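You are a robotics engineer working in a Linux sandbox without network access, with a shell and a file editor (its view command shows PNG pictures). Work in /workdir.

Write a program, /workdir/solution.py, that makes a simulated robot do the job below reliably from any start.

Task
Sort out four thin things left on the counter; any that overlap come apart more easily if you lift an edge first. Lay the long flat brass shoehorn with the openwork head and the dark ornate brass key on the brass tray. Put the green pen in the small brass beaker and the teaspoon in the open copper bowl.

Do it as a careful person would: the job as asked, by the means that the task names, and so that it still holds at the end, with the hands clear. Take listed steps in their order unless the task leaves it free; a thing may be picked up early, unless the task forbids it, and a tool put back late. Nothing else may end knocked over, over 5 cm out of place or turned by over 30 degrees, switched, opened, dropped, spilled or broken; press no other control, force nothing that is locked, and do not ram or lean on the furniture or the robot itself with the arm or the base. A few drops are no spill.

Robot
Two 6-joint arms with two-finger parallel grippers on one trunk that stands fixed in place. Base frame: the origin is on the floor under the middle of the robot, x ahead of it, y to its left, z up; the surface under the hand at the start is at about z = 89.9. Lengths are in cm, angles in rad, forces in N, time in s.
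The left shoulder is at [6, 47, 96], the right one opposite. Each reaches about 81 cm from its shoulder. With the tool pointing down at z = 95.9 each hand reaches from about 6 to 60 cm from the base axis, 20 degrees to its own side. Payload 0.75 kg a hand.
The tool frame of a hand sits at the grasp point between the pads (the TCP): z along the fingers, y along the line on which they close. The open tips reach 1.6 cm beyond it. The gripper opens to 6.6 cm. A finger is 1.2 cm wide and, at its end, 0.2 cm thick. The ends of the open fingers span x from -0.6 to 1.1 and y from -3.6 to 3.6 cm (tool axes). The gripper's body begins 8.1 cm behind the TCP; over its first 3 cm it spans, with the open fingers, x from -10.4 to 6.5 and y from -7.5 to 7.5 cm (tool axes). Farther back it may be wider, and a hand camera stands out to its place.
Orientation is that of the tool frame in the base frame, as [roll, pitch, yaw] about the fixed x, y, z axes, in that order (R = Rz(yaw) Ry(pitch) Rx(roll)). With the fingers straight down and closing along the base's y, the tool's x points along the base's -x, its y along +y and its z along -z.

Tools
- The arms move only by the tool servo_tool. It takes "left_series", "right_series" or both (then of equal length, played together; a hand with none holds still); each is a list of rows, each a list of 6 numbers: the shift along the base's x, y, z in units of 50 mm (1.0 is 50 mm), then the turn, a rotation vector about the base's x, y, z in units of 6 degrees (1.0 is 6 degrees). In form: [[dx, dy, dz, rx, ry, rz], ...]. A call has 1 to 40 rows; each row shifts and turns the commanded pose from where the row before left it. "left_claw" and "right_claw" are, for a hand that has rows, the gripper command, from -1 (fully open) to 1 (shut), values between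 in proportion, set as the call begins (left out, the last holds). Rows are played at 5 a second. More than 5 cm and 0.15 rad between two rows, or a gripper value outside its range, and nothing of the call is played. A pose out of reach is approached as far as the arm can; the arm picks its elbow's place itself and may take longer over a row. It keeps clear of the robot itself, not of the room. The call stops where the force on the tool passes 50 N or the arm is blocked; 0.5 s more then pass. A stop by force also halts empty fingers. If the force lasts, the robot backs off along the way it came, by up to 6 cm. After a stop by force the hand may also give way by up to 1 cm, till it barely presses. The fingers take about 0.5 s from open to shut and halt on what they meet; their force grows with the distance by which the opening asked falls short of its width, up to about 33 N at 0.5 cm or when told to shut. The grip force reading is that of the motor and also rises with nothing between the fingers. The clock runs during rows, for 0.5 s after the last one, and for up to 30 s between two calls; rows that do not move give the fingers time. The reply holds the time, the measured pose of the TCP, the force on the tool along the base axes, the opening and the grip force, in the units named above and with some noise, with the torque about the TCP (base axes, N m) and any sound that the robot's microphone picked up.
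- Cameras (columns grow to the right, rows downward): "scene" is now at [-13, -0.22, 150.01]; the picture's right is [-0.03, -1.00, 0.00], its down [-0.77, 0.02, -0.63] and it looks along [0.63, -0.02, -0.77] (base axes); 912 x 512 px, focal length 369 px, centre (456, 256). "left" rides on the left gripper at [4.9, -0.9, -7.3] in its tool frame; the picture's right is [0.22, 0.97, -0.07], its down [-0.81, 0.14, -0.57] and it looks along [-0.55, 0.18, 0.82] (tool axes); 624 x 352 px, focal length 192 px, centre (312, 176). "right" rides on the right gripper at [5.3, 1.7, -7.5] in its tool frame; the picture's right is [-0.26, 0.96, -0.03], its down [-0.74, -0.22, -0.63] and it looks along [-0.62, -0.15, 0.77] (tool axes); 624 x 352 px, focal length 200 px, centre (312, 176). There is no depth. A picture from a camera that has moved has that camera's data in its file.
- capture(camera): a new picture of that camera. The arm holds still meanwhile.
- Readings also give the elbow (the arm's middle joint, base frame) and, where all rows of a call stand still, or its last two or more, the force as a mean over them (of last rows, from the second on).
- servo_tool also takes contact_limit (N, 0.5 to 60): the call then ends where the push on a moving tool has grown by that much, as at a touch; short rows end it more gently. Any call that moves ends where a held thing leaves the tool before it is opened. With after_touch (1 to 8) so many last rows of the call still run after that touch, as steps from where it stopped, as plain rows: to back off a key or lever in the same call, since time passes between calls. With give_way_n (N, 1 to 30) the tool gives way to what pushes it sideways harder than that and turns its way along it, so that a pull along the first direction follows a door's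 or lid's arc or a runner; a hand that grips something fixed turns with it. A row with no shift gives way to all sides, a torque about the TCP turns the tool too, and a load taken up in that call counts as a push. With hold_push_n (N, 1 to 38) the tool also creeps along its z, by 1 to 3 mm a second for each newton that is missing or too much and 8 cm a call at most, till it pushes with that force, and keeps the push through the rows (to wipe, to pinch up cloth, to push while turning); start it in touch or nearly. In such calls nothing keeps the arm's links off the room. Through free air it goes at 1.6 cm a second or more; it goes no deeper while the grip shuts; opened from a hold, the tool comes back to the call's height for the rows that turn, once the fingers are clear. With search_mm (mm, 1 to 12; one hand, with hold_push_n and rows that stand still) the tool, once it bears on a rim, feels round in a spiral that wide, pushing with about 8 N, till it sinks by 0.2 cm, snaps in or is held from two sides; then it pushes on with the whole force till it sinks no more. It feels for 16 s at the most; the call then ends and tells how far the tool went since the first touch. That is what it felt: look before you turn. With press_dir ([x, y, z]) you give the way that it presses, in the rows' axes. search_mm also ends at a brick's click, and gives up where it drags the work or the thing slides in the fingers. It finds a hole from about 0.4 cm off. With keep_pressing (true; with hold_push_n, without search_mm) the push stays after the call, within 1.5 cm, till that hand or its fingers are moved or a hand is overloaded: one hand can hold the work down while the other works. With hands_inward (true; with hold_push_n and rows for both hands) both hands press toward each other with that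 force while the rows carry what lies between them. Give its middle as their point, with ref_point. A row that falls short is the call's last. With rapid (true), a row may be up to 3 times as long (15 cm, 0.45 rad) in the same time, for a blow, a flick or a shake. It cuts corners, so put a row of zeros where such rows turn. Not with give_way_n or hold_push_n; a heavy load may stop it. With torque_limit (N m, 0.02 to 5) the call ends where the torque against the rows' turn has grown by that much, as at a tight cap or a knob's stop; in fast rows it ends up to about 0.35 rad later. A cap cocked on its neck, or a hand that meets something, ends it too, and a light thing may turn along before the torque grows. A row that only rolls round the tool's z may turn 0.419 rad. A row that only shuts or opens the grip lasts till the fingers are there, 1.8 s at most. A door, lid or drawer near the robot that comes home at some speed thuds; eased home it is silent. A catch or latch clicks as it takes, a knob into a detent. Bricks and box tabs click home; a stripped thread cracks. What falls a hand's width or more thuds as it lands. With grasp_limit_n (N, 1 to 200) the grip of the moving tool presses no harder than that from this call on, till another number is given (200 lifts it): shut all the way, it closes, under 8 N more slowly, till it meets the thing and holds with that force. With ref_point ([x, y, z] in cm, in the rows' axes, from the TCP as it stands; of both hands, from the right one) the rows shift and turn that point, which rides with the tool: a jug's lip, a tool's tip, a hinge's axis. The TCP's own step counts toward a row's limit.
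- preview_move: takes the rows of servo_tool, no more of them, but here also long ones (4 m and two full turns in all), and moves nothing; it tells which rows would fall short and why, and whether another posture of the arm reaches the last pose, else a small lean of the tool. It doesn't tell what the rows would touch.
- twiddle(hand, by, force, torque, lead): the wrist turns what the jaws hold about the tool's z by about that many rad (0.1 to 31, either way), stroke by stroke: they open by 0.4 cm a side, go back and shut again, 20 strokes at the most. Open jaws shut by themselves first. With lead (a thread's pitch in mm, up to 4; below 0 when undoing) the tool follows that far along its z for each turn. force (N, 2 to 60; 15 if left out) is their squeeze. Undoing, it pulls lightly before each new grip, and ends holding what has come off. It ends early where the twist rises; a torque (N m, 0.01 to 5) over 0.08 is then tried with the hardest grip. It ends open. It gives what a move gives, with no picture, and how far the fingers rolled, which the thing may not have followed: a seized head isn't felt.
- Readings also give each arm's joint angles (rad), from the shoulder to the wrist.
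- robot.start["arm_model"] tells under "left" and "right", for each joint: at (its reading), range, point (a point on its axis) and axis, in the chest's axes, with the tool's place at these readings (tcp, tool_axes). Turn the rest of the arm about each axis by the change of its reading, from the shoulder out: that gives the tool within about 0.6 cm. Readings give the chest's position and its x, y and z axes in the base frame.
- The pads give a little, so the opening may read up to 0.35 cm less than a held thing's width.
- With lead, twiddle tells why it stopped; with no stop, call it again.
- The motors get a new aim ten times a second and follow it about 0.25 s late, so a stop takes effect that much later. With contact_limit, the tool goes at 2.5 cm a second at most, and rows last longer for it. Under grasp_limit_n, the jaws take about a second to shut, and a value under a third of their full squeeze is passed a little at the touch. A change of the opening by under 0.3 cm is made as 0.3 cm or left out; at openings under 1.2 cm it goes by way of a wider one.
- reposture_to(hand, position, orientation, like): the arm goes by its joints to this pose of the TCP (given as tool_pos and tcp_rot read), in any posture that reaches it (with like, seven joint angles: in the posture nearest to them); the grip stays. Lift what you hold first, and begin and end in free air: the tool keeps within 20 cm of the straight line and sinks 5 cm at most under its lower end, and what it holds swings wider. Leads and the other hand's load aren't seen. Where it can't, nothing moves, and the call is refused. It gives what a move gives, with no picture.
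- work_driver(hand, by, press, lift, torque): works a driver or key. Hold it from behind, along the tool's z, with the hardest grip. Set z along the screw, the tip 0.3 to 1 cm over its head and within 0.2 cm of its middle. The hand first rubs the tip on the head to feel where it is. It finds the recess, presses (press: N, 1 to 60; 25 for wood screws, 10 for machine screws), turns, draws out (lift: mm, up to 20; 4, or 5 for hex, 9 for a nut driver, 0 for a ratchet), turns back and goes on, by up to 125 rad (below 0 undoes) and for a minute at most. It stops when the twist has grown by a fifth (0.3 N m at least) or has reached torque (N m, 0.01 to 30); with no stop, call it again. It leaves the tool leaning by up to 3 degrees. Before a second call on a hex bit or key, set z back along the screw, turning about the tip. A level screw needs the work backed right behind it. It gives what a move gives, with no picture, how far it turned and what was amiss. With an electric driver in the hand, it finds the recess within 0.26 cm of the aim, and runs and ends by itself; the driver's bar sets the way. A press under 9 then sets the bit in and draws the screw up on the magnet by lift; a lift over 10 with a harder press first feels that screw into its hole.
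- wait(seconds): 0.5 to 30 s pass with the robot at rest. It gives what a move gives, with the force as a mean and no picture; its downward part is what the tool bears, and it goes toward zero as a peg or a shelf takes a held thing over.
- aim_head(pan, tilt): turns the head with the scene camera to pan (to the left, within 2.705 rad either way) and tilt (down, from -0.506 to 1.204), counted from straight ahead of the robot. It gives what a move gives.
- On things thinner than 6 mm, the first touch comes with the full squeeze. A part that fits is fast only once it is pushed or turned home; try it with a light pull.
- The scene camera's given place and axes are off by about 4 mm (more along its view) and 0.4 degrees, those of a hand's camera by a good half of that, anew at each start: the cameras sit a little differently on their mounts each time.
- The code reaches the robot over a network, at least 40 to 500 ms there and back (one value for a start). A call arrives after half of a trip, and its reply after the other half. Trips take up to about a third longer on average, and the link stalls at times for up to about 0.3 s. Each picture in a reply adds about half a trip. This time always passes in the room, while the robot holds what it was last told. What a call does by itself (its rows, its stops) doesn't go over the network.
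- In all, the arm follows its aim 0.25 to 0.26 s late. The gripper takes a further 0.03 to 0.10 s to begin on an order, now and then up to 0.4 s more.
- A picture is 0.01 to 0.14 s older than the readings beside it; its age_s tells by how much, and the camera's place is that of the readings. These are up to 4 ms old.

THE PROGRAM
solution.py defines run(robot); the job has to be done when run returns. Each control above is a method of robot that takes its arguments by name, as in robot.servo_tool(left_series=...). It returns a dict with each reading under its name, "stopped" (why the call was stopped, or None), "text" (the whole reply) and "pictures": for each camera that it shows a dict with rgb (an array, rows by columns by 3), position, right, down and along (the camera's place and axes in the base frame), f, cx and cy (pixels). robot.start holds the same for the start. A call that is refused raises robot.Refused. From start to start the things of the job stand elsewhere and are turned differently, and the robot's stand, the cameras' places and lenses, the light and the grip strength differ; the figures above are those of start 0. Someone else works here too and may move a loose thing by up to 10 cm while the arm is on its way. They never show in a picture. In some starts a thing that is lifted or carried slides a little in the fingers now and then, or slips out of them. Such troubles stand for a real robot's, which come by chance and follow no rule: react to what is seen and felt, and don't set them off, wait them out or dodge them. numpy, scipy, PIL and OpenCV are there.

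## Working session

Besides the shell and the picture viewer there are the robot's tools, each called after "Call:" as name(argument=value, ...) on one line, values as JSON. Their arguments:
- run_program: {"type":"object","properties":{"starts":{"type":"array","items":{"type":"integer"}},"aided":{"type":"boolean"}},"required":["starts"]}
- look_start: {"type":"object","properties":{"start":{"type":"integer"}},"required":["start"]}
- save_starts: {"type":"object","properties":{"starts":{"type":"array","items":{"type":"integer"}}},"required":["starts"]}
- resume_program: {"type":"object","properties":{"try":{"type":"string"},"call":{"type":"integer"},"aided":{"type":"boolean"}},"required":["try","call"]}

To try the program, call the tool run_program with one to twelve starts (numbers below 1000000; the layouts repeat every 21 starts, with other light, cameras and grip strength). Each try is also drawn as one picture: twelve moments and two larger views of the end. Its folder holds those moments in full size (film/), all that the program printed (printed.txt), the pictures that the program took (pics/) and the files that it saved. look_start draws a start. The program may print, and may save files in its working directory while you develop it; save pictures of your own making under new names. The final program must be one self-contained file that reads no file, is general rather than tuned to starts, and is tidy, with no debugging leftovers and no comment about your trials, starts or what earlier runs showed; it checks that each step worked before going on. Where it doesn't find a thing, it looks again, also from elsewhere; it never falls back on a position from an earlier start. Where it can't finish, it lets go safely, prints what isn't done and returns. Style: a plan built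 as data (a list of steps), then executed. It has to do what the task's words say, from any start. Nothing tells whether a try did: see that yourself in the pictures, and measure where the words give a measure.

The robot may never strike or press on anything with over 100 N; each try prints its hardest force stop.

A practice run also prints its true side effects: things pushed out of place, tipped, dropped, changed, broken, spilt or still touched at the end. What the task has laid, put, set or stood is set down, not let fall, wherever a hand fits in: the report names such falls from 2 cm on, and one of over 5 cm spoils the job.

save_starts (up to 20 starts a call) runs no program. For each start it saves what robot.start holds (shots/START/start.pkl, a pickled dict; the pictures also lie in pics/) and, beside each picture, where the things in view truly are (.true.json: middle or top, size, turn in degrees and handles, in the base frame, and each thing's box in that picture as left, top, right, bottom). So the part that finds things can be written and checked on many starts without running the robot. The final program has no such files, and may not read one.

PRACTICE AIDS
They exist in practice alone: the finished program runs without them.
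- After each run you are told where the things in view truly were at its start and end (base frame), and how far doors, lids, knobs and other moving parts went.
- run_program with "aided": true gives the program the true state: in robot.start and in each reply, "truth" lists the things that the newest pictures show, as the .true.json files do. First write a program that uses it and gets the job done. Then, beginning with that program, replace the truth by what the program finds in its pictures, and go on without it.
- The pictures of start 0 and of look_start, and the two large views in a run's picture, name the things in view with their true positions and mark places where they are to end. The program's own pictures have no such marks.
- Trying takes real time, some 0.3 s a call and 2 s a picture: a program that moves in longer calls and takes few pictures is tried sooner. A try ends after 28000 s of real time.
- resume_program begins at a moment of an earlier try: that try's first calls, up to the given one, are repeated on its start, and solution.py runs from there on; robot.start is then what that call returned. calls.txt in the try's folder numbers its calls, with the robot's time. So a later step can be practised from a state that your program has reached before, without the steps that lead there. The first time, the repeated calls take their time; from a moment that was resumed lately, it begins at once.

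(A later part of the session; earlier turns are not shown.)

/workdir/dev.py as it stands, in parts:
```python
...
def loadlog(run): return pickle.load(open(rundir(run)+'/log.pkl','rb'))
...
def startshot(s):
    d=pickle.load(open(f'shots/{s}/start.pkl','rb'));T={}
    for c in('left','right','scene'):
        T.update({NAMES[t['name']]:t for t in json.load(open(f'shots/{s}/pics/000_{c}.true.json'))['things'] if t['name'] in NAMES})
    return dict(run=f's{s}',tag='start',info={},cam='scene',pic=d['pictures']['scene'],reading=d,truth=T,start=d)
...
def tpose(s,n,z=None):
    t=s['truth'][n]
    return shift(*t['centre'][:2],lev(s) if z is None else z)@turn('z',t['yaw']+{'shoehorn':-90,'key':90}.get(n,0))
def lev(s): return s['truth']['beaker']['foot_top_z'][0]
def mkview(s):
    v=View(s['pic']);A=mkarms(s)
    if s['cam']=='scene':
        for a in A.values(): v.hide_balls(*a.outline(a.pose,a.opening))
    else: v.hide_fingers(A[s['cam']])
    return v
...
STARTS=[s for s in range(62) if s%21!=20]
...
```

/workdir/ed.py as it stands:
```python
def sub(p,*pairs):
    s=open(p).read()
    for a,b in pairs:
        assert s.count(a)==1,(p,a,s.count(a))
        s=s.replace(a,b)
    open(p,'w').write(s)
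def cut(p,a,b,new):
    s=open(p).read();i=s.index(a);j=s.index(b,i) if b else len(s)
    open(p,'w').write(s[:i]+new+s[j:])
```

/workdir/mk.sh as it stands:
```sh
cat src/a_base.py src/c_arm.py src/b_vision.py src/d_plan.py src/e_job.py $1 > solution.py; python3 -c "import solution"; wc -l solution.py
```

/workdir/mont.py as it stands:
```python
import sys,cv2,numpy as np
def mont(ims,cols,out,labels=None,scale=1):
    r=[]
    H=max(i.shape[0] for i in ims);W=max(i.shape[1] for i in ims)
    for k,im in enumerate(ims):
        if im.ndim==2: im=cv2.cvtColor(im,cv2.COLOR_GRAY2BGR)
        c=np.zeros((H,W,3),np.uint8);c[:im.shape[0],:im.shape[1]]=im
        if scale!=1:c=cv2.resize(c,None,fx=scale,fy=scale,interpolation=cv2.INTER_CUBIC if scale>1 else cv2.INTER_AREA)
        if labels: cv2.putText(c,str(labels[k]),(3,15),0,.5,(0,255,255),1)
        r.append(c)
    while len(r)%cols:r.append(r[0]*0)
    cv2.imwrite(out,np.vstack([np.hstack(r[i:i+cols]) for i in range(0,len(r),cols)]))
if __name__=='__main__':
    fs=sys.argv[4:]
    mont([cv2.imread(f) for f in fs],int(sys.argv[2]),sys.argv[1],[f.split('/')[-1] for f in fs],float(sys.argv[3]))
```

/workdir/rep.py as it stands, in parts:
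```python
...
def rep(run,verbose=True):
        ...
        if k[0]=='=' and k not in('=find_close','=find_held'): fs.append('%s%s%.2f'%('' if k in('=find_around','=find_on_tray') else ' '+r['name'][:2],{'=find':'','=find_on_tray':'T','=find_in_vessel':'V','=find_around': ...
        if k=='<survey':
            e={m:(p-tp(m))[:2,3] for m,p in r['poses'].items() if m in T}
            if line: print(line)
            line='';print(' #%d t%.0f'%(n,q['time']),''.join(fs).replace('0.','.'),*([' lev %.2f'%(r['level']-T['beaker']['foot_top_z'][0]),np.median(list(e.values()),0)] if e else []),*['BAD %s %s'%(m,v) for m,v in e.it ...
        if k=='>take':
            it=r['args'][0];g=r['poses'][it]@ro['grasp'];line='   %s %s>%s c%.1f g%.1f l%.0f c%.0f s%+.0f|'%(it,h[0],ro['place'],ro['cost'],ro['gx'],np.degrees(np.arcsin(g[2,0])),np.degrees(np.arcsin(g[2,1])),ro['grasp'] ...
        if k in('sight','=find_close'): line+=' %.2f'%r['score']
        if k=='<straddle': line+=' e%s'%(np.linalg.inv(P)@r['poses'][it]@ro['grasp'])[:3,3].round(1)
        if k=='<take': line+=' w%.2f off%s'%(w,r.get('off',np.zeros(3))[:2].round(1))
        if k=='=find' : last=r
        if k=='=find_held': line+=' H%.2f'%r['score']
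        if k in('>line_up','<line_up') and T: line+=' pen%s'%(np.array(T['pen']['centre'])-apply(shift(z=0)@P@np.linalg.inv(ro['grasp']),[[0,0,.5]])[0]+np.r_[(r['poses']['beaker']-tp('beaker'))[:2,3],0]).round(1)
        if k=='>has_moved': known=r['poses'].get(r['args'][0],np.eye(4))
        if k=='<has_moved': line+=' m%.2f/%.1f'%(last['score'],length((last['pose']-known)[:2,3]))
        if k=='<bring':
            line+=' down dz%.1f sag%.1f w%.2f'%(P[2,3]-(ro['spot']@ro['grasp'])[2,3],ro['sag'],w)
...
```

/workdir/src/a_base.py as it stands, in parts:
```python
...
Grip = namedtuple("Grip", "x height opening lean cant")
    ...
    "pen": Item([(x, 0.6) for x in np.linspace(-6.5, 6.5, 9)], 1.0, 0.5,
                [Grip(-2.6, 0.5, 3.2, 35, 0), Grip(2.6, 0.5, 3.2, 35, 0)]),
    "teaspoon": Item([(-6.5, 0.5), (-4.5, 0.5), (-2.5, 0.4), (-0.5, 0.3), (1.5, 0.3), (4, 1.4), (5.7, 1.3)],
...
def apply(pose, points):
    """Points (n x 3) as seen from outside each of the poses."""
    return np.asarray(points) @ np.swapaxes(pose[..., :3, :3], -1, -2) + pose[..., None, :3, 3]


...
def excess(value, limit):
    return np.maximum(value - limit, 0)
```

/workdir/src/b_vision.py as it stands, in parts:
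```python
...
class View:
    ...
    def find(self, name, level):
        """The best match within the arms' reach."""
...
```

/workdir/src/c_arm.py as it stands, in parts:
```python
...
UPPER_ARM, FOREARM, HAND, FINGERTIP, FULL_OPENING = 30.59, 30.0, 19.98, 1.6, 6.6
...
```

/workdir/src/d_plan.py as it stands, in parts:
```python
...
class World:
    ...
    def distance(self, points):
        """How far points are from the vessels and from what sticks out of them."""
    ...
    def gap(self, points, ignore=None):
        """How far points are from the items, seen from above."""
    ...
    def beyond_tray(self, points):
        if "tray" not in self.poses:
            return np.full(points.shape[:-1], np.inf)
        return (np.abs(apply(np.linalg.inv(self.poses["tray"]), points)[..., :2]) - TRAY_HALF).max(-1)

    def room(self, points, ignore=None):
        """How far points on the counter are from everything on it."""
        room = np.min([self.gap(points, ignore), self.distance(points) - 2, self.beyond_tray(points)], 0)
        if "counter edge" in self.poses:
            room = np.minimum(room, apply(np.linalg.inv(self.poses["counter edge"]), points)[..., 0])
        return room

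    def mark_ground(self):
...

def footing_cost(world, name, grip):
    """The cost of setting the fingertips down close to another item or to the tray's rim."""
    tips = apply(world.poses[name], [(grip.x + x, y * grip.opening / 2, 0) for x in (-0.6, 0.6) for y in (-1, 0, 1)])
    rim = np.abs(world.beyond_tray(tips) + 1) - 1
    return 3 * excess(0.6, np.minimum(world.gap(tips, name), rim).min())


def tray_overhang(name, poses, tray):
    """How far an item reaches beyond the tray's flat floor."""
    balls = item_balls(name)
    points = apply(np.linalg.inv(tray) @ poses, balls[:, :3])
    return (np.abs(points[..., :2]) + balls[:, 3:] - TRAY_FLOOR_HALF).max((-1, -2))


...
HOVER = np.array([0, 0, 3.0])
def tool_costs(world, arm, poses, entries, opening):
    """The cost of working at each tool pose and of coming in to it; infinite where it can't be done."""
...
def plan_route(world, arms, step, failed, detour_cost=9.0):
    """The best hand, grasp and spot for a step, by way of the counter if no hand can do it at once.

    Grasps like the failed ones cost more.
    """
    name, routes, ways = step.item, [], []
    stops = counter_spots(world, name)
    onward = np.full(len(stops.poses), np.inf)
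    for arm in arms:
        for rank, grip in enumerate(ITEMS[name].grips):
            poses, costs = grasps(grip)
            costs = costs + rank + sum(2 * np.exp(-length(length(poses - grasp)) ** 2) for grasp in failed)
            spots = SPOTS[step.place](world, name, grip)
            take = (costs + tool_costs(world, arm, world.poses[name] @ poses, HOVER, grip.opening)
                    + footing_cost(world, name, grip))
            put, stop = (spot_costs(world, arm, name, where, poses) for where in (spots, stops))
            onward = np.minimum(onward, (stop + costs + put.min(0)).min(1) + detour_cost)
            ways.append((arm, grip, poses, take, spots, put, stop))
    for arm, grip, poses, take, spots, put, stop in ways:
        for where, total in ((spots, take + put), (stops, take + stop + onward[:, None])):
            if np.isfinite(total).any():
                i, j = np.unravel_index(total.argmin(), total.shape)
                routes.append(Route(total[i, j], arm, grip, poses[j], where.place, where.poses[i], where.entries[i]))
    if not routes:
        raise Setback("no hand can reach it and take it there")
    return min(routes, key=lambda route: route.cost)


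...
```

```bash
cd /workdir && python3 rep.py 14
```

```text
== 14.18
 #4 t7  co.50 be.72 bo.58 tr.45 pe.63T.02 ke.61T.14 sh.56T.22 te.55T.06  lev -1.00 [ 1.34 -0.17] BAD tray [ 2.71 -1.07]
 #20 t40  co.51 be.73 bo.58 tr.48 pe.62T.03A.62 ke.61T.14A.61 sh.55T.22A.55 te.56T.04A.56  lev -0.16 [ 0.47 -0.26]
   shoehorn r>tray c2.3 g1.7 l7 c0 s-1| 0.52 0.50 0.38 0.38 0.35 e[-0.1  0.2 -0. ] w0.69 off[-0.2  0.1] m0.35/1.0 m0.31/1.1 down dz0.1 sag0.2 w0.69 err[ 1.2 -0.4  0.2] 
 #58 t116  co.50 be.72 bo.58 tr.40 pe.61T.03A.61 ke.59T.19A.59 sh.44T.57A.41 te.54T.08A.52  lev -0.16 [ 0.28 -0.16]
   key r>tray c0.9 g-0.5 l-0 c0 s-1| 0.58 0.68 0.49 0.47 0.41 e[0.  0.1 0.1] w0.89 off[-0.5 -0.1] m0.39/0.8 m0.30/1.0 down dz0.1 sag0.3 w0.89 err[ 0.2 -0.5  0.2] 
 #94 t174  co.51 be.72 bo.59 tr.37 pe.62T.07A.62 ke.64T.63A.63 sh.43T.58A.43 te.54T.05A.54  lev -0.16 [-0.01 -0.17]
   pen l>beaker c1.6 g-2.6 l7 c0 s+1| 0.43 0.65 -0.06 !!!take t191 it is not where it was seen 
 #104 t203  co.50 be.73 bo.59 tr.47 pe.64T.07A.64 ke.53T.52A.52 sh.42T.53A.42 te.55T.06A.55  lev -0.16 [ 0.21 -0.04]
   pen r>beaker c2.5 g-2.6 l7 c0 s+1| 0.45 0.56 0.57 0.55 0.56 e[-0.2 -0.  -0. ] w1.09 off[-0.1 -0.1] pen[ 0.8 -0.5  1. ] H0.44 H0.42 H0.41 pen[ 0.1 -0.1  0.2] m0.72/0.2 m0.40/0.5 down dz-0.1 sag0.2 w1.09 err[ 0.3 -0.1 -0.1] 
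 #155 t295  co.51 be.69 bo.59 tr.43 peV.35 pe.13T.09A.08 ke.52T.52A.52 sh.39T.53A.39 te.57T.08A.57  lev -0.16 [ 0.33 -0.1 ]
   teaspoon r>bowl c3.1 g0.3 l-7 c-7 s+1| 0.58 0.64 0.55 0.62 0.59 e[-0.3  0.1  0. ] w0.46 off[-0.5  0.3] m0.40/0.4 m0.16/0.5 down dz-0.2 sag0.4 w0.46 err[-0.3  0.3  0.2] 
 #196 t366  co.50 be.70 bo.58 tr.45 peV.36 teV.44 pe.10T.10A.10 ke.52T.52A.52 sh.41T.53A.41 te.15T.07A.16  lev -0.16 [0.01 0.39]
== 14.22
 #4 t10  co.43 be.72 bo.62 tr.51 pe.56T.02 ke.50T.08 sh.57T.16 te.65T.09  lev 0.50 [-0.71  0.18]
 #25 t47  co.43 be.72 bo.62 tr.50 pe.56T.01A.56 ke.54T.10A.54 sh.57T.14A.57 te.67T.08A.67  lev 0.06 [-0.15  0.06]
   shoehorn r>tray c2.7 g1.7 l14 c0 s-1| 0.60 0.44 0.35 0.34 0.32 e[-0.2  0.1  0.3] w0.69 off[-0.2  0. ] m0.45/0.8 m0.39/0.2 down dz-0.2 sag-0.1 w0.30 err[-0.7  0.5 -0.1] 
 #65 t114  co.43 be.72 bo.62 tr.50 pe.56T.04A.56 ke.52T.21A.52 sh.43T.43A.41 te.65T.14A.65  lev 0.06 [-0.41  0.14]
   key r>tray c2.5 g-0.5 l-0 c0 s-1| 0.54 0.65 0.49 0.42 0.34 e[-0.1 -0.1  0.1] w0.18 off[ 0.1 -0.5] m0.38/0.3 m0.30/0.5 down dz0.1 sag0.2 w0.18 err[-0.5  0.2  0.5] 
 #102 t171  co.43 be.72 bo.62 tr.50 pe.57T.04A.57 ke.42T.43A.43 sh.41T.42A.41 te.67T.14A.67  lev 0.06 [-0.21 -0.45]
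   pen l>beaker c1.7 g-2.6 l7 c0 s+1| 0.56 0.46 0.47 0.46 0.47 e[-0.4  0.   0. ] w0.85 off[0.1 0.2] pen[-0.2  0.3 -0.1] H0.50 H0.51 pen[-0.1 -0.3 -0.1] m0.72/0.3 m0.54/0.1 down dz-0.2 sag-0.4 w0.86 err[-0.1 -0.2 -0.2] 
 #147 t251  co.44 be.67 bo.62 tr.48 peV.25 pe.09T.03A.11 ke.43T.43A.43 sh.40T.43A.40 te.67T.14A.67  lev 0.06 [-0.21  0.35]
   teaspoon r>bowl c8.6 g0.3 l-7 c-14 s+1| 0.57 0.62 0.55 0.55 0.55 e[-0.  -0.1  0.1] w0.19 off[ 0.5 -0.1] m0.36/0.4 m0.33/0.1 down dz0.7 sag-0.9 w0.19 err[-1.3  1.5  0.3] bowl moved [-0.7 -0.7]
 #189 t321  co.44 be.65 bo.61 tr.49 peV.30 teV.27 pe.09T.05A.10 ke.43T.43A.43 sh.40T.42A.39 te.23T.07A.19  lev 0.06 [0.24 0.15]
== 14.25
 #4 t11  co.42 be.71 bo.53 tr.70 pe.59T.01 ke.52T.11 sh.65T.12 te.60T.03  lev -0.20 [ 0.73 -0.22]
 #21 t47  co.42 be.71 bo.53 tr.70 pe.59T.00A.59 ke.52T.12A.52 sh.65T.13A.65 te.60T.02A.60  lev 0.17 [ 0.4 -0.1]
   shoehorn r>tray c1.6 g1.7 l-14 c0 s+1| 0.64 0.71 0.48 0.44 0.47 e[-0.1 -0.1  0.1] w0.70 off[-0.4  0.4] m0.56/0.2 m0.54/0.1 down dz0.1 sag-0.2 w0.70 err[ 0.4  0.2 -0.1] 
 #59 t116  co.43 be.71 bo.53 tr.70 pe.59T.02A.59 ke.53T.23A.53 sh.37T.45A.38 te.60T.01A.60  lev 0.17 [-0.02  0.27]
   key r>tray c1.8 g-0.5 l-0 c0 s-1| 0.52 0.68 0.45 0.43 0.37 e[0.  0.1 0. ] w0.90 off[-0.3 -0.1] m0.56/0.3 m0.49/0.4 down dz0.1 sag0.4 w0.90 err[ 0.3 -0.1 -0.1] 
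 #97 t182  co.42 be.71 bo.54 tr.70 pe.59T.05A.59 ke.41T.41A.41 sh.39T.47A.39 te.59T.01A.59  lev 0.17 [ 0.04 -0.15]
   pen l>beaker c1.6 g-2.6 l-14 c0 s-1| 0.58 0.71 0.69 0.68 0.57 e[-0.1  0.2  0. ] !!!check_hold t225 it sits badly in the fingers !!!take t225 it sits badly in the fingers 
 #124 t238  co.42 be.71 bo.53 tr.70 pe.59T.05A.59 ke.40T.40A.40 sh.37T.45A.37 te.60T.02A.60  lev 0.17 [1.14 1.94] BAD beaker [1.16 2.15] BAD bowl [0.86 2.19] BAD tray [1.46 1.9 ] BAD key [1.2  1.96]
   pen l>beaker c2.0 g-2.6 l7 c0 s+1| 0.58 0.54 0.43 0.54 0.50 e[-0.2 -0.1 -0. ] !!!check_hold t283 it sits badly in the fingers !!!take t283 it sits badly in the fingers 
 #149 t297  co.42 be.71 bo.53 tr.70 pe.59T.05A.59 ke.41T.41A.41 sh.40T.47A.40 te.60T.02A.60  lev 0.17 [0.83 1.9 ] BAD beaker [0.83 2.06] BAD bowl [0.68 2.28] BAD tray [1.32 1.9 ] BAD key [0.94 2.07]
   pen l>beaker c2.6 g2.6 l-0 c0 s-1| 0.58 0.58 0.59 0.59 0.53 e[-0.2  0.1  0.2] w0.86 off[0.8 1.5] pen[ 0.4  0.9 -1.5] H0.31 H0.33 pen[ 1.7  0.2 -0.5] m0.72/0.1 m0.70/0.1 down dz0.3 sag-1.4 w0.86 err[ 1.  -0.1 -0.4] 
 #194 t382  co.47 be.70 bo.53 tr.70 peV.20 pe.14T.05A.08 ke.40T.40A.40 sh.38T.44A.38 te.60T.09A.60  lev 0.17 [1.23 1.45]
   teaspoon r>bowl c7.3 g0.3 l-14 c-14 s+1| 0.53 0.65 0.36 0.44 0.45 e[-0.  -0.1  0. ] w0.44 off[-0.  -0.2] m0.41/0.1 m0.33/0.4 down dz0.1 sag0.0 w0.44 err[0.1 0.1 0. ] bowl moved [-0.5 -0.7]
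 #235 t459  co.47 be.69 bo.49 tr.70 peV.20 teV.31 pe.08T.05A.08 ke.42T.42A.42 sh.39T.46A.39 te.22T.01A.22  lev 0.17 [ 0.55 -0.14]
== 14.40
 #4 t6  co.44 be.67 bo.62 tr.73 pe.63T.03 ke.53T.16 sh.70T.15 te.43T.09  lev -0.40 [ 1.22 -1.02]
 #21 t35  co.44 be.67 bo.62 tr.74 pe.62T.04A.62 ke.52T.14A.52 sh.68T.16A.68 te.42T.11A.42  lev 0.02 [ 0.75 -0.78]
   shoehorn r>tray c3.7 g1.7 l21 c0 s-1| 0.71 0.46 0.42 0.39 0.33 e[ 0.1 -0.   0.1] w0.71 off[-0.8  0.6] m0.60/0.3 m0.55/0.4 down dz-0.3 sag0.6 w0.71 err[ 0.4 -0.3 -0.4] 
 #60 t93  co.44 be.67 bo.62 tr.74 pe.62T.03A.63 ke.54T.18A.54 sh.23T.45A.31 te.43T.10A.44  lev 0.02 [-0.12 -0.23]
   key r>tray c2.9 g-0.5 l-0 c0 s-1| 0.53 0.66 0.05 !!!take t105 it is not where it was seen 
 #70 t114  co.43 be.67 bo.62 tr.74 pe.62T.03A.62 ke.57T.21A.57 sh.22T.46A.34 te.45T.10A.45  lev 0.02 [-0.17 -0.14]
   key r>tray c2.9 g-0.5 l-0 c0 s-1| 0.56 0.64 0.45 0.43 0.39 e[0. 0. 0.] w0.86 off[-0.7  0.6] !!!bring t143 the held thing left the tool; the 
 #99 t153  co.43 be.67 bo.62 tr.74 pe.62T.03A.62 ke.61T.20A.61 sh.26T.47A.26 te.44T.10A.44  lev 0.02 [ 0.01 -0.2 ]
   key r>tray c3.2 g-0.5 l-0 c0 s-1| 0.59 0.64 0.44 0.42 0.38 e[0. 0. 0.] w0.86 off[-0.6  0.6] m0.55/0.4 m0.42/0.6 down dz0.1 sag0.3 w0.86 err[ 0.5 -0.1 -0. ] 
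 #135 t200  co.44 be.67 bo.62 tr.74 pe.63T.04A.63 ke.35T.36A.36 sh.26T.46A.33 te.43T.10A.43  lev 0.02 [ 0.11 -0.06]
   pen l>beaker c3.4 g2.6 l21 c0 s-1| 0.62 0.48 0.57 0.52 0.49 e[-0.   0.1  0.5] w0.84 off[-0.6  0.5] pen[-0.5 -0.5 -0.7] H0.41 H0.43 pen[-0.1 -0.5 -0.1] m0.68/0.3 m0.56/0.3 down dz-0.0 sag0.3 w0.84 err[-0.3 -0.6 -0.1] 
 #180 t268  co.44 be.64 bo.62 tr.74 peV.26 pe.10T.06A.09 ke.33T.33A.33 sh.26T.45A.33 te.40T.11A.43  lev 0.02 [ 0.21 -0.25]
   teaspoon r>bowl c4.0 g0.3 l-7 c-14 s+1| 0.44 0.53 0.43 0.47 0.52 e[-0.2  0.1  0. ] w0.44 off[-0.9  1.2] m0.44/0.1 m0.35/0.4 down dz0.1 sag-0.0 w0.44 err[-0.3  1.1  0.2] 
 #220 t325  co.44 be.63 bo.62 tr.74 peV.27 teV.37 pe.11T.06A.10 ke.39T.39A.39 sh.22T.46A.35 te.16T.11A.16  lev 0.02 [0.04 0.4 ]
```

View /workdir/runs/014_start22/film.png

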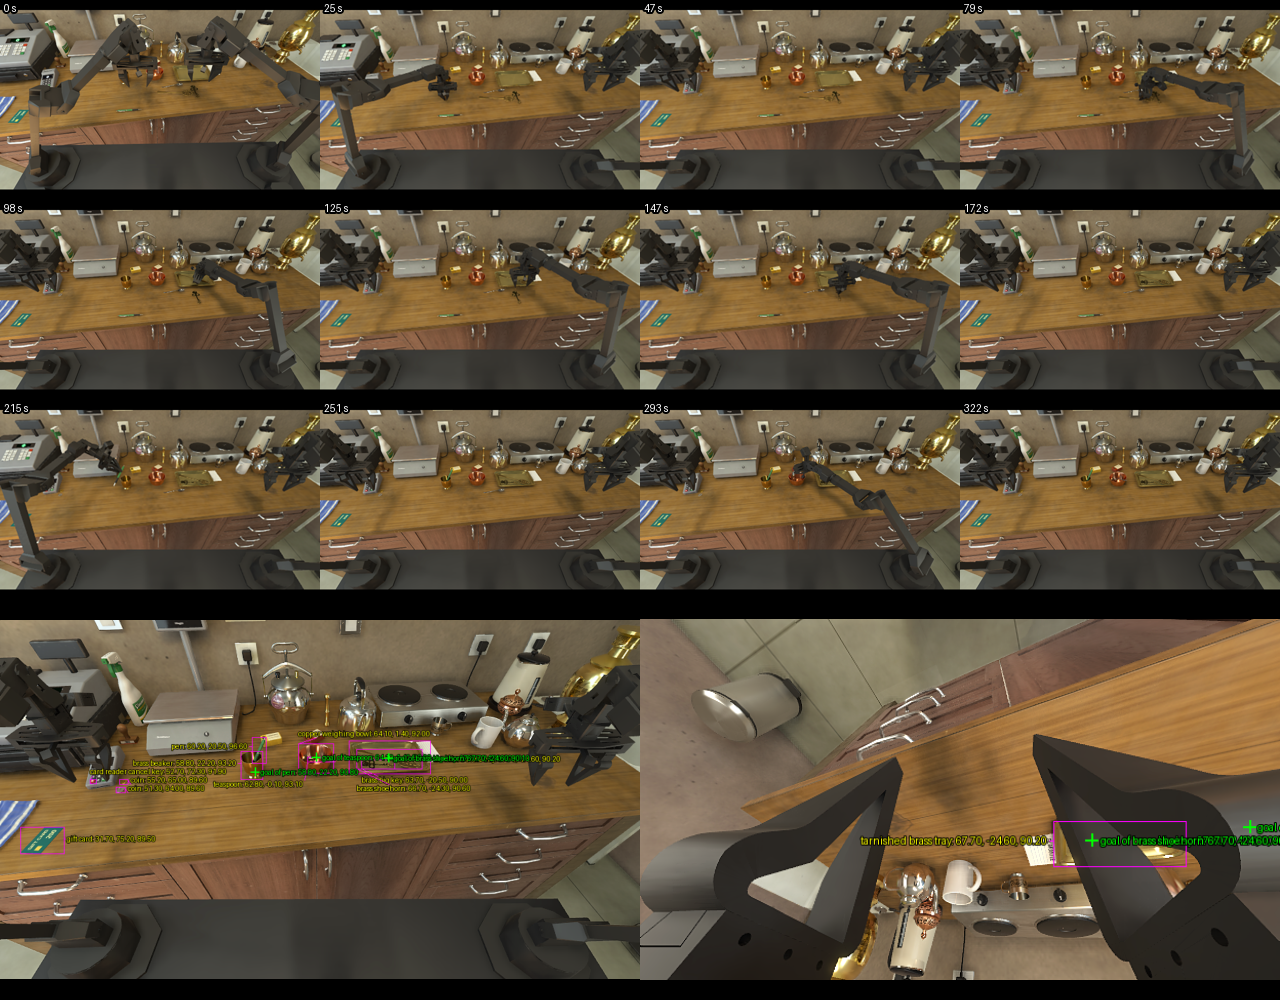

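```bash
cd /workdir && cat trace.py | head -30; python3 trace.py 14.25 205 232 pen | cut -c1-220; python3 sv.py 14.25 101 106 110 114 117 119 
```

```text
from dev import *
import sys
run=sys.argv[1];t0,t1=map(float,sys.argv[2:4]);names=sys.argv[4:]
L=loadlog(run);n=-1
for name,k,r in L:
    if name=='note': continue
    n+=1
    if name!='servo_tool' or not t0<=r['time']<=t1: continue
    h='left' if 'left_series' in k else 'right';rows=np.array(k[h+'_series'])
    print(n,r['time'],h[0],len(rows),rows.sum(0)[:3]*5,r[h+'_tool_pos'],'F',r[h+'_wrist_force'][2],'w',r[h+'_gripper_width'],[(t['centre'],t['yaw'],t['tilt']) for m in names for t in r.get('truth',[]) if NAMES.get(t['name'])==m],*[l for l in r['text'].split('\n') if not l.startswith(('left_','right_','chest','head','time',h+' joints','truth'))])
107 205.3 l 2 [ 0.09  0.08 -0.36] [29.57, 5.0, 93.48] F 1.9 w 3.19 [([28.9, 0.7, 90.7], -83.0, 0)]
108 206.6 l 2 [-0.17  0.11 -0.3 ] [29.58, 4.98, 93.29] F 4.9 w 3.19 [([28.9, 0.7, 90.7], -83.0, 0)]
109 207.9 l 2 [-0.18  0.13 -0.3 ] [29.49, 5.17, 92.86] F 4.5 w 3.19 [([28.9, 0.7, 90.7], -83.0, 0)]
110 209.5 l 2 [-0.09 -0.06 -0.3 ] [29.49, 5.21, 92.7] F 6.1 w 3.19 [([28.9, 0.7, 90.7], -83.0, 0)]
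111 210.8 l 2 [-0.09 -0.1  -0.3 ] [29.39, 5.11, 92.46] F 4.2 w 3.19 [([28.9, 0.7, 90.7], -83.0, 0)]
112 212.2 l 2 [ 0.01  0.   -0.3 ] [29.42, 5.13, 92.2] F 6.3 w 3.19 [([28.9, 0.7, 90.7], -83.0, 0)]
113 213.4 l 2 [-0.02 -0.02 -0.3 ] [29.43, 5.09, 92.04] F 9.2 w 3.19 [([28.9, 0.7, 90.7], -83.0, 0)]
114 214.8 l 2 [-0.03  0.02 -0.3 ] [29.4, 5.08, 91.89] F 11.8 w 3.21 [([28.9, 0.7, 90.7], -83.0, 0)]
115 216.1 l 2 [-0.    0.03 -0.3 ] [29.41, 5.08, 91.89] F 15.5 w 3.21 [([28.9, 0.7, 90.7], -83.0, 0)]
116 217.4 l 2 [-0.01  0.03 -0.3 ] [29.41, 5.09, 91.88] F 18.1 w 3.21 [([28.9, 0.7, 90.7], -83.0, 0)]
118 224.6 l 4 [0. 0. 0.] [29.22, 5.05, 91.86] F 18.4 w 2.82 [([28.9, 0.7, 90.7], -83.0, 0)]
119 226.6 l 4 [0. 0. 0.] [28.89, 4.94, 91.86] F 17.3 w 3.54 [([28.9, 0.7, 90.7], -83.0, 0)]
120 228.6 l 5 [ 0.17 -0.28  5.03] [29.11, 4.96, 94.2] F -2.2 w 3.61 [([28.9, 0.7, 90.7], -83.0, 0)]
121 230.6 l 5 [ 0.   -0.    0.66] [29.16, 4.91, 94.92] F -1.6 w 3.61 [([28.9, 0.7, 90.7], -83.0, 0)]
```

View /workdir/tmp/z.png

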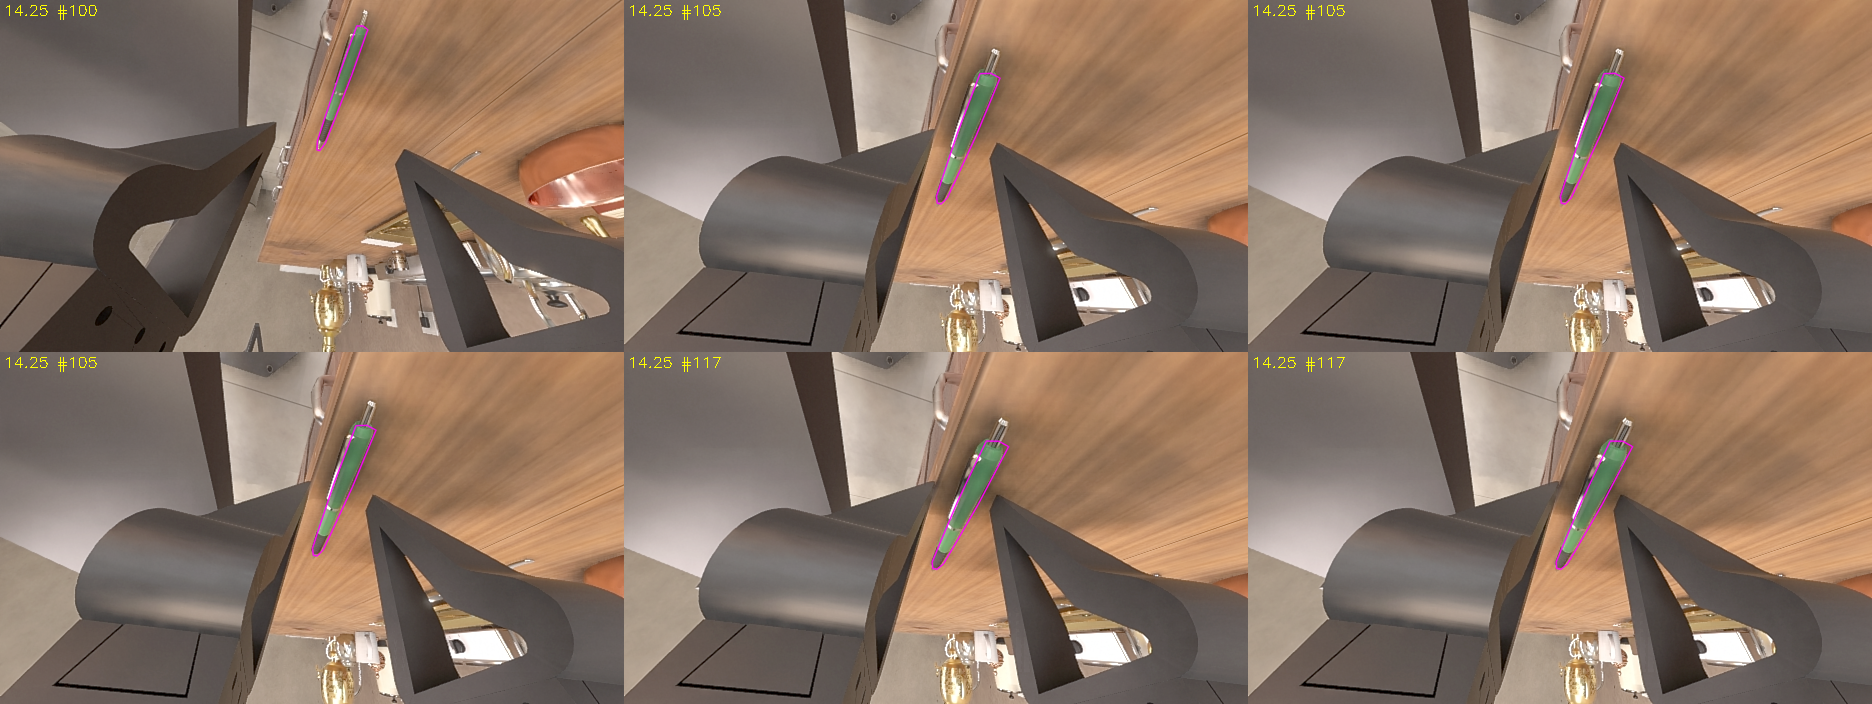

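```bash
cd /workdir && cat > t20.py <<'EOF'
from dev import *
for st in STARTS[:40]:
    s=startshot(st);e=mkview(s).find('counter edge',lev(s))
    d=apply(np.linalg.inv(e.pose)@tpose(s,'pen'),[(-2.6,0,0),(2.6,0,0)])[:,0]
    print(st,'%.2f'%e.score,d.round(1),end=' | ')
L=loadlog('14.25')
for name,k,r in L:
    if name=='note' and k in('<survey','<straddle') and 'pen' in r['poses']:
        print(k,apply(np.linalg.inv(r['poses']['counter edge'])@r['poses']['pen'],[(-2.6,0,0),(2.6,0,0)])[:,0])
EOF
python3 t20.py; python3 trace.py 14.25 272 286 pen | cut -c1-220;  python3 trace.py 14.25 325 345 pen | cut -c1-220
```

```text
0 0.42 [13.1  8. ] | 1 0.30 [5.5 5.1] | 2 0.46 [11.4 12.6] | 3 0.49 [8.8 6.4] | 4 0.45 [1.1 1.6] | 5 0.41 [10.  13.4] | 6 0.47 [9.  6.1] | 7 0.46 [ 5.5 10.6] | 8 0.39 [2.  3.2] | 9 0.39 [5.2 5.4] | 10 0.51 [12.3  8.4] | 11 0.43 [12.4 16.7] | 12 0.50 [12.3 17.3] | 13 0.48 [13.9 13.1] | 14 0.46 [10.5  5.5] | 15 0.50 [16.  11.7] | 16 0.38 [12.3 17.5] | 17 0.51 [ 6.  11.2] | 18 0.48 [ 8.6 13.4] | 19 0.40 [11.6 14.1] | 21 0.41 [13.2  8.1] | 22 0.34 [6.1 5.7] | 23 0.46 [11.4 12.6] | 24 0.50 [8.3 5.9] | 25 0.37 [1.3 1.8] | 26 0.41 [10.  13.4] | 27 0.47 [8.3 5.5] | 28 0.47 [4.7 9.7] | 29 0.44 [2.1 3.3] | 30 0.42 [4.4 4.7] | 31 0.50 [11.3  7.5] | 32 0.46 [12.7 17. ] | 33 0.43 [13.2 18.2] | 34 0.50 [13.7 12.9] | 35 0.47 [9.9 4.9] | 36 0.51 [15.7 11.5] | 37 0.38 [12.1 17.2] | 38 0.50 [ 6.9 12.1] | 39 0.44 [ 8.  12.8] | 40 0.38 [11.3 13.9] | <survey [1.98 2.38]
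<survey [1.97 2.37]
<straddle [1.97 2.37]
<survey [1.96 2.37]
<straddle [1.96 2.37]
<survey [1.95 2.36]
<straddle [3.07 3.42]
<survey [1.98 2.39]
<straddle [1.7  2.16]
<survey [1.98 2.39]
<straddle [2.55 2.78]
140 273.1 l 2 [ 0.01  0.08 -0.3 ] [29.19, 5.1, 91.78] F 6.4 w 3.19 [([28.9, 0.7, 90.7], -83.0, 0)]
141 274.5 l 2 [ 0.06 -0.02 -0.3 ] [29.21, 5.1, 91.77] F 9.7 w 3.19 [([28.9, 0.7, 90.7], -83.0, 0)]
142 275.8 l 2 [ 0.04 -0.02 -0.3 ] [29.22, 5.1, 91.76] F 15.8 w 3.17 [([28.9, 0.7, 90.7], -83.0, 0)]
144 283.0 l 4 [0. 0. 0.] [29.18, 5.06, 91.75] F 15.3 w 2.97 [([28.9, 0.7, 90.7], -83.0, 0)]
145 284.9 l 4 [0. 0. 0.] [28.97, 4.96, 91.72] F 15.9 w 3.7 [([28.9, 0.7, 90.7], -83.0, 0)]
162 325.2 l 2 [-0.04 -0.   -0.3 ] [30.26, -0.75, 92.21] F 11.6 w 3.26 [([28.9, 0.7, 90.7], -83.0, 0)]
163 326.5 l 2 [-0.05  0.01 -0.3 ] [30.27, -0.71, 92.2] F 15.0 w 3.26 [([28.9, 0.7, 90.7], -83.0, 0)]
164 327.9 l 2 [-0.06 -0.03 -0.3 ] [30.28, -0.71, 92.21] F 17.2 w 3.26 [([28.9, 0.7, 90.7], -83.0, 0)]
166 330.5 l 4 [0. 0. 0.] [29.47, -0.93, 92.18] F 12.7 w 0.88 [([28.2, 0.6, 90.7], -87.0, 6)]
168 333.1 l 5 [ 0.11 -0.22  4.93] [30.14, -0.87, 94.13] F -1.1 w 0.86 [([28.9, 0.6, 92.7], -86.0, 8)]
169 335.0 l 5 [-0.    0.    1.05] [30.24, -0.97, 95.15] F -1.4 w 0.86 [([29.0, 0.5, 93.7], -86.0, 9)]
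171 344.0 l 37 [24.5  31.32 13.43] [54.86, 29.97, 110.83] F 4.1 w 0.86 [([53.8, 28.3, 106.4], -87.0, 78)]
```

```bash
cd /workdir && cat > tmp/e.py <<'EOF'
from ed import *
cut('src/d_plan.py','def footing_cost(','def tray_overhang','''def footing_costs(world, name, poses, opening):
    """The cost of setting the fingertips down by another item, the tray's rim or, if low, the counter's edge."""
    tips = apply(poses, [(x, y * opening / 2, FINGERTIP) for x in (-0.35, 0.85) for y in (-1, 0, 1)])
    rim = np.abs(world.beyond_tray(tips) + 1) - 1
    edge = world.within_edge(tips) - 1.5 + 4 * (tips[..., 2] - world.poses[name][2, 3])
    return 3 * excess(0.6, np.min([world.gap(tips, name), rim, edge], (0, -1)))


''')
sub('src/d_plan.py',('''            take = (costs + tool_costs(world, arm, world.poses[name] @ poses, HOVER, grip.opening)
                    + footing_cost(world, name, grip))
''','''            take = (costs + tool_costs(world, arm, world.poses[name] @ poses, HOVER, grip.opening)
                    + footing_costs(world, name, world.poses[name] @ poses, grip.opening))
'''),('''    def room(self, points, ignore=None):
        """How far points on the counter are from everything on it."""
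        room = np.min([self.gap(points, ignore), self.distance(points) - 2, self.beyond_tray(points)], 0)
        if "counter edge" in self.poses:
            room = np.minimum(room, apply(np.linalg.inv(self.poses["counter edge"]), points)[..., 0])
        return room
''','''    def within_edge(self, points):
        if "counter edge" not in self.poses:
            return np.full(points.shape[:-1], np.inf)
        return apply(np.linalg.inv(self.poses["counter edge"]), points)[..., 0]

    def room(self, points, ignore=None):
        """How far points on the counter are from its edge and from everything on it."""
        return np.min([self.gap(points, ignore), self.distance(points) - 2, self.beyond_tray(points),
                       self.within_edge(points)], 0)
'''))
sub('src/a_base.py',('[Grip(-2.6, 0.5, 3.2, 35, 0), Grip(2.6, 0.5, 3.2, 35, 0)]','[Grip(-2.6, 0.5, 3.0, 35, 7), Grip(2.6, 0.5, 3.0, 35, 7)]'))
EOF
PYTHONPATH=. python3 tmp/e.py && python3 t15.py 0 v > tmp/after2.txt; diff tmp/after.txt tmp/after2.txt; python3 mock.py 25 3,slip,move && sh mk.sh src/z_spy.py
```

```text
5c5
<  4 | r>tr 1.2 g+2 l-14 c +0 s+1 t 0 | r>tr 1.6 g-0 l -0 c +0 s-1 t10 | l>be 1.7 g-3 l-14 c +0 s-1 t85 | r>bo 5.6 g+0 l -7 c-14 s+1 t52
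---
>  4 | r>tr 1.2 g+2 l-14 c +0 s+1 t 0 | r>tr 1.6 g-0 l -0 c +0 s-1 t10 | l>be 5.3 g+3 l -7 c -7 s-1 t85 | r>bo 5.6 g+0 l -7 c-14 s+1 t52
9c9
<  8 | r>tr 2.6 g+2 l +7 c +0 s-1 t 0 | r>tr 1.2 g-0 l -0 c +0 s-1 t 0 | l>be 4.0 g+3 l-14 c +0 s+1 t85 | r>bo 2.2 g+0 l +7 c +7 s-1 t44
---
>  8 | r>tr 2.6 g+2 l +7 c +0 s-1 t 0 | r>tr 1.2 g-0 l -0 c +0 s-1 t 0 | l>be 3.9 g+3 l-14 c +7 s+1 t85 | r>bo 2.2 g+0 l +7 c +7 s-1 t44
20c20
< 19 | r>tr 3.3 g+2 l+14 c +0 s-1 t 0 | r>tr 3.0 g-0 l -0 c +0 s-1 t10 | l>be 3.5 g+3 l+21 c +0 s-1 t85 | r>bo 4.0 g+0 l -7 c-14 s+1 t52
---
> 19 | r>tr 3.3 g+2 l+14 c +0 s-1 t 0 | r>tr 3.0 g-0 l -0 c +0 s-1 t10 | l>be 3.2 g+3 l +7 c -7 s-1 t85 | r>bo 4.0 g+0 l -7 c-14 s+1 t52
== start 25 []
Done: shoehorn to the tray
Done: key to the tray
Done: pen to the beaker
Done: teaspoon to the bowl
  calls 167 inside {'pen': 'beaker', 'teaspoon': 'bowl'} [0.4, -0.0] 4s
== start 3 ['slip', 'move']
  [move tray]
  [move tray]
  [move shoehorn]
  [slip shoehorn]
  [slip key]
The key: it is not between the fingers
  [move pen]
The pen: it is not where it was seen
  [move shoehorn]
  [move shoehorn]
  [move bowl]
  [move shoehorn]
The shoehorn: it is not where it was seen
  [move teaspoon]
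  [move tray]
  [move tray]
The shoehorn: no hand can reach it and take it there
The shoehorn: no hand can reach it and take it there
The shoehorn: no hand can reach it and take it there
The shoehorn: no hand can reach it and take it there
Not done: shoehorn to the tray
Done: key to the tray
Done: pen to the beaker
Done: teaspoon to the bowl
  calls 255 inside {'pen': 'beaker', 'teaspoon': 'bowl'} [4.4, 0.1] 8s
1144 solution.py
```

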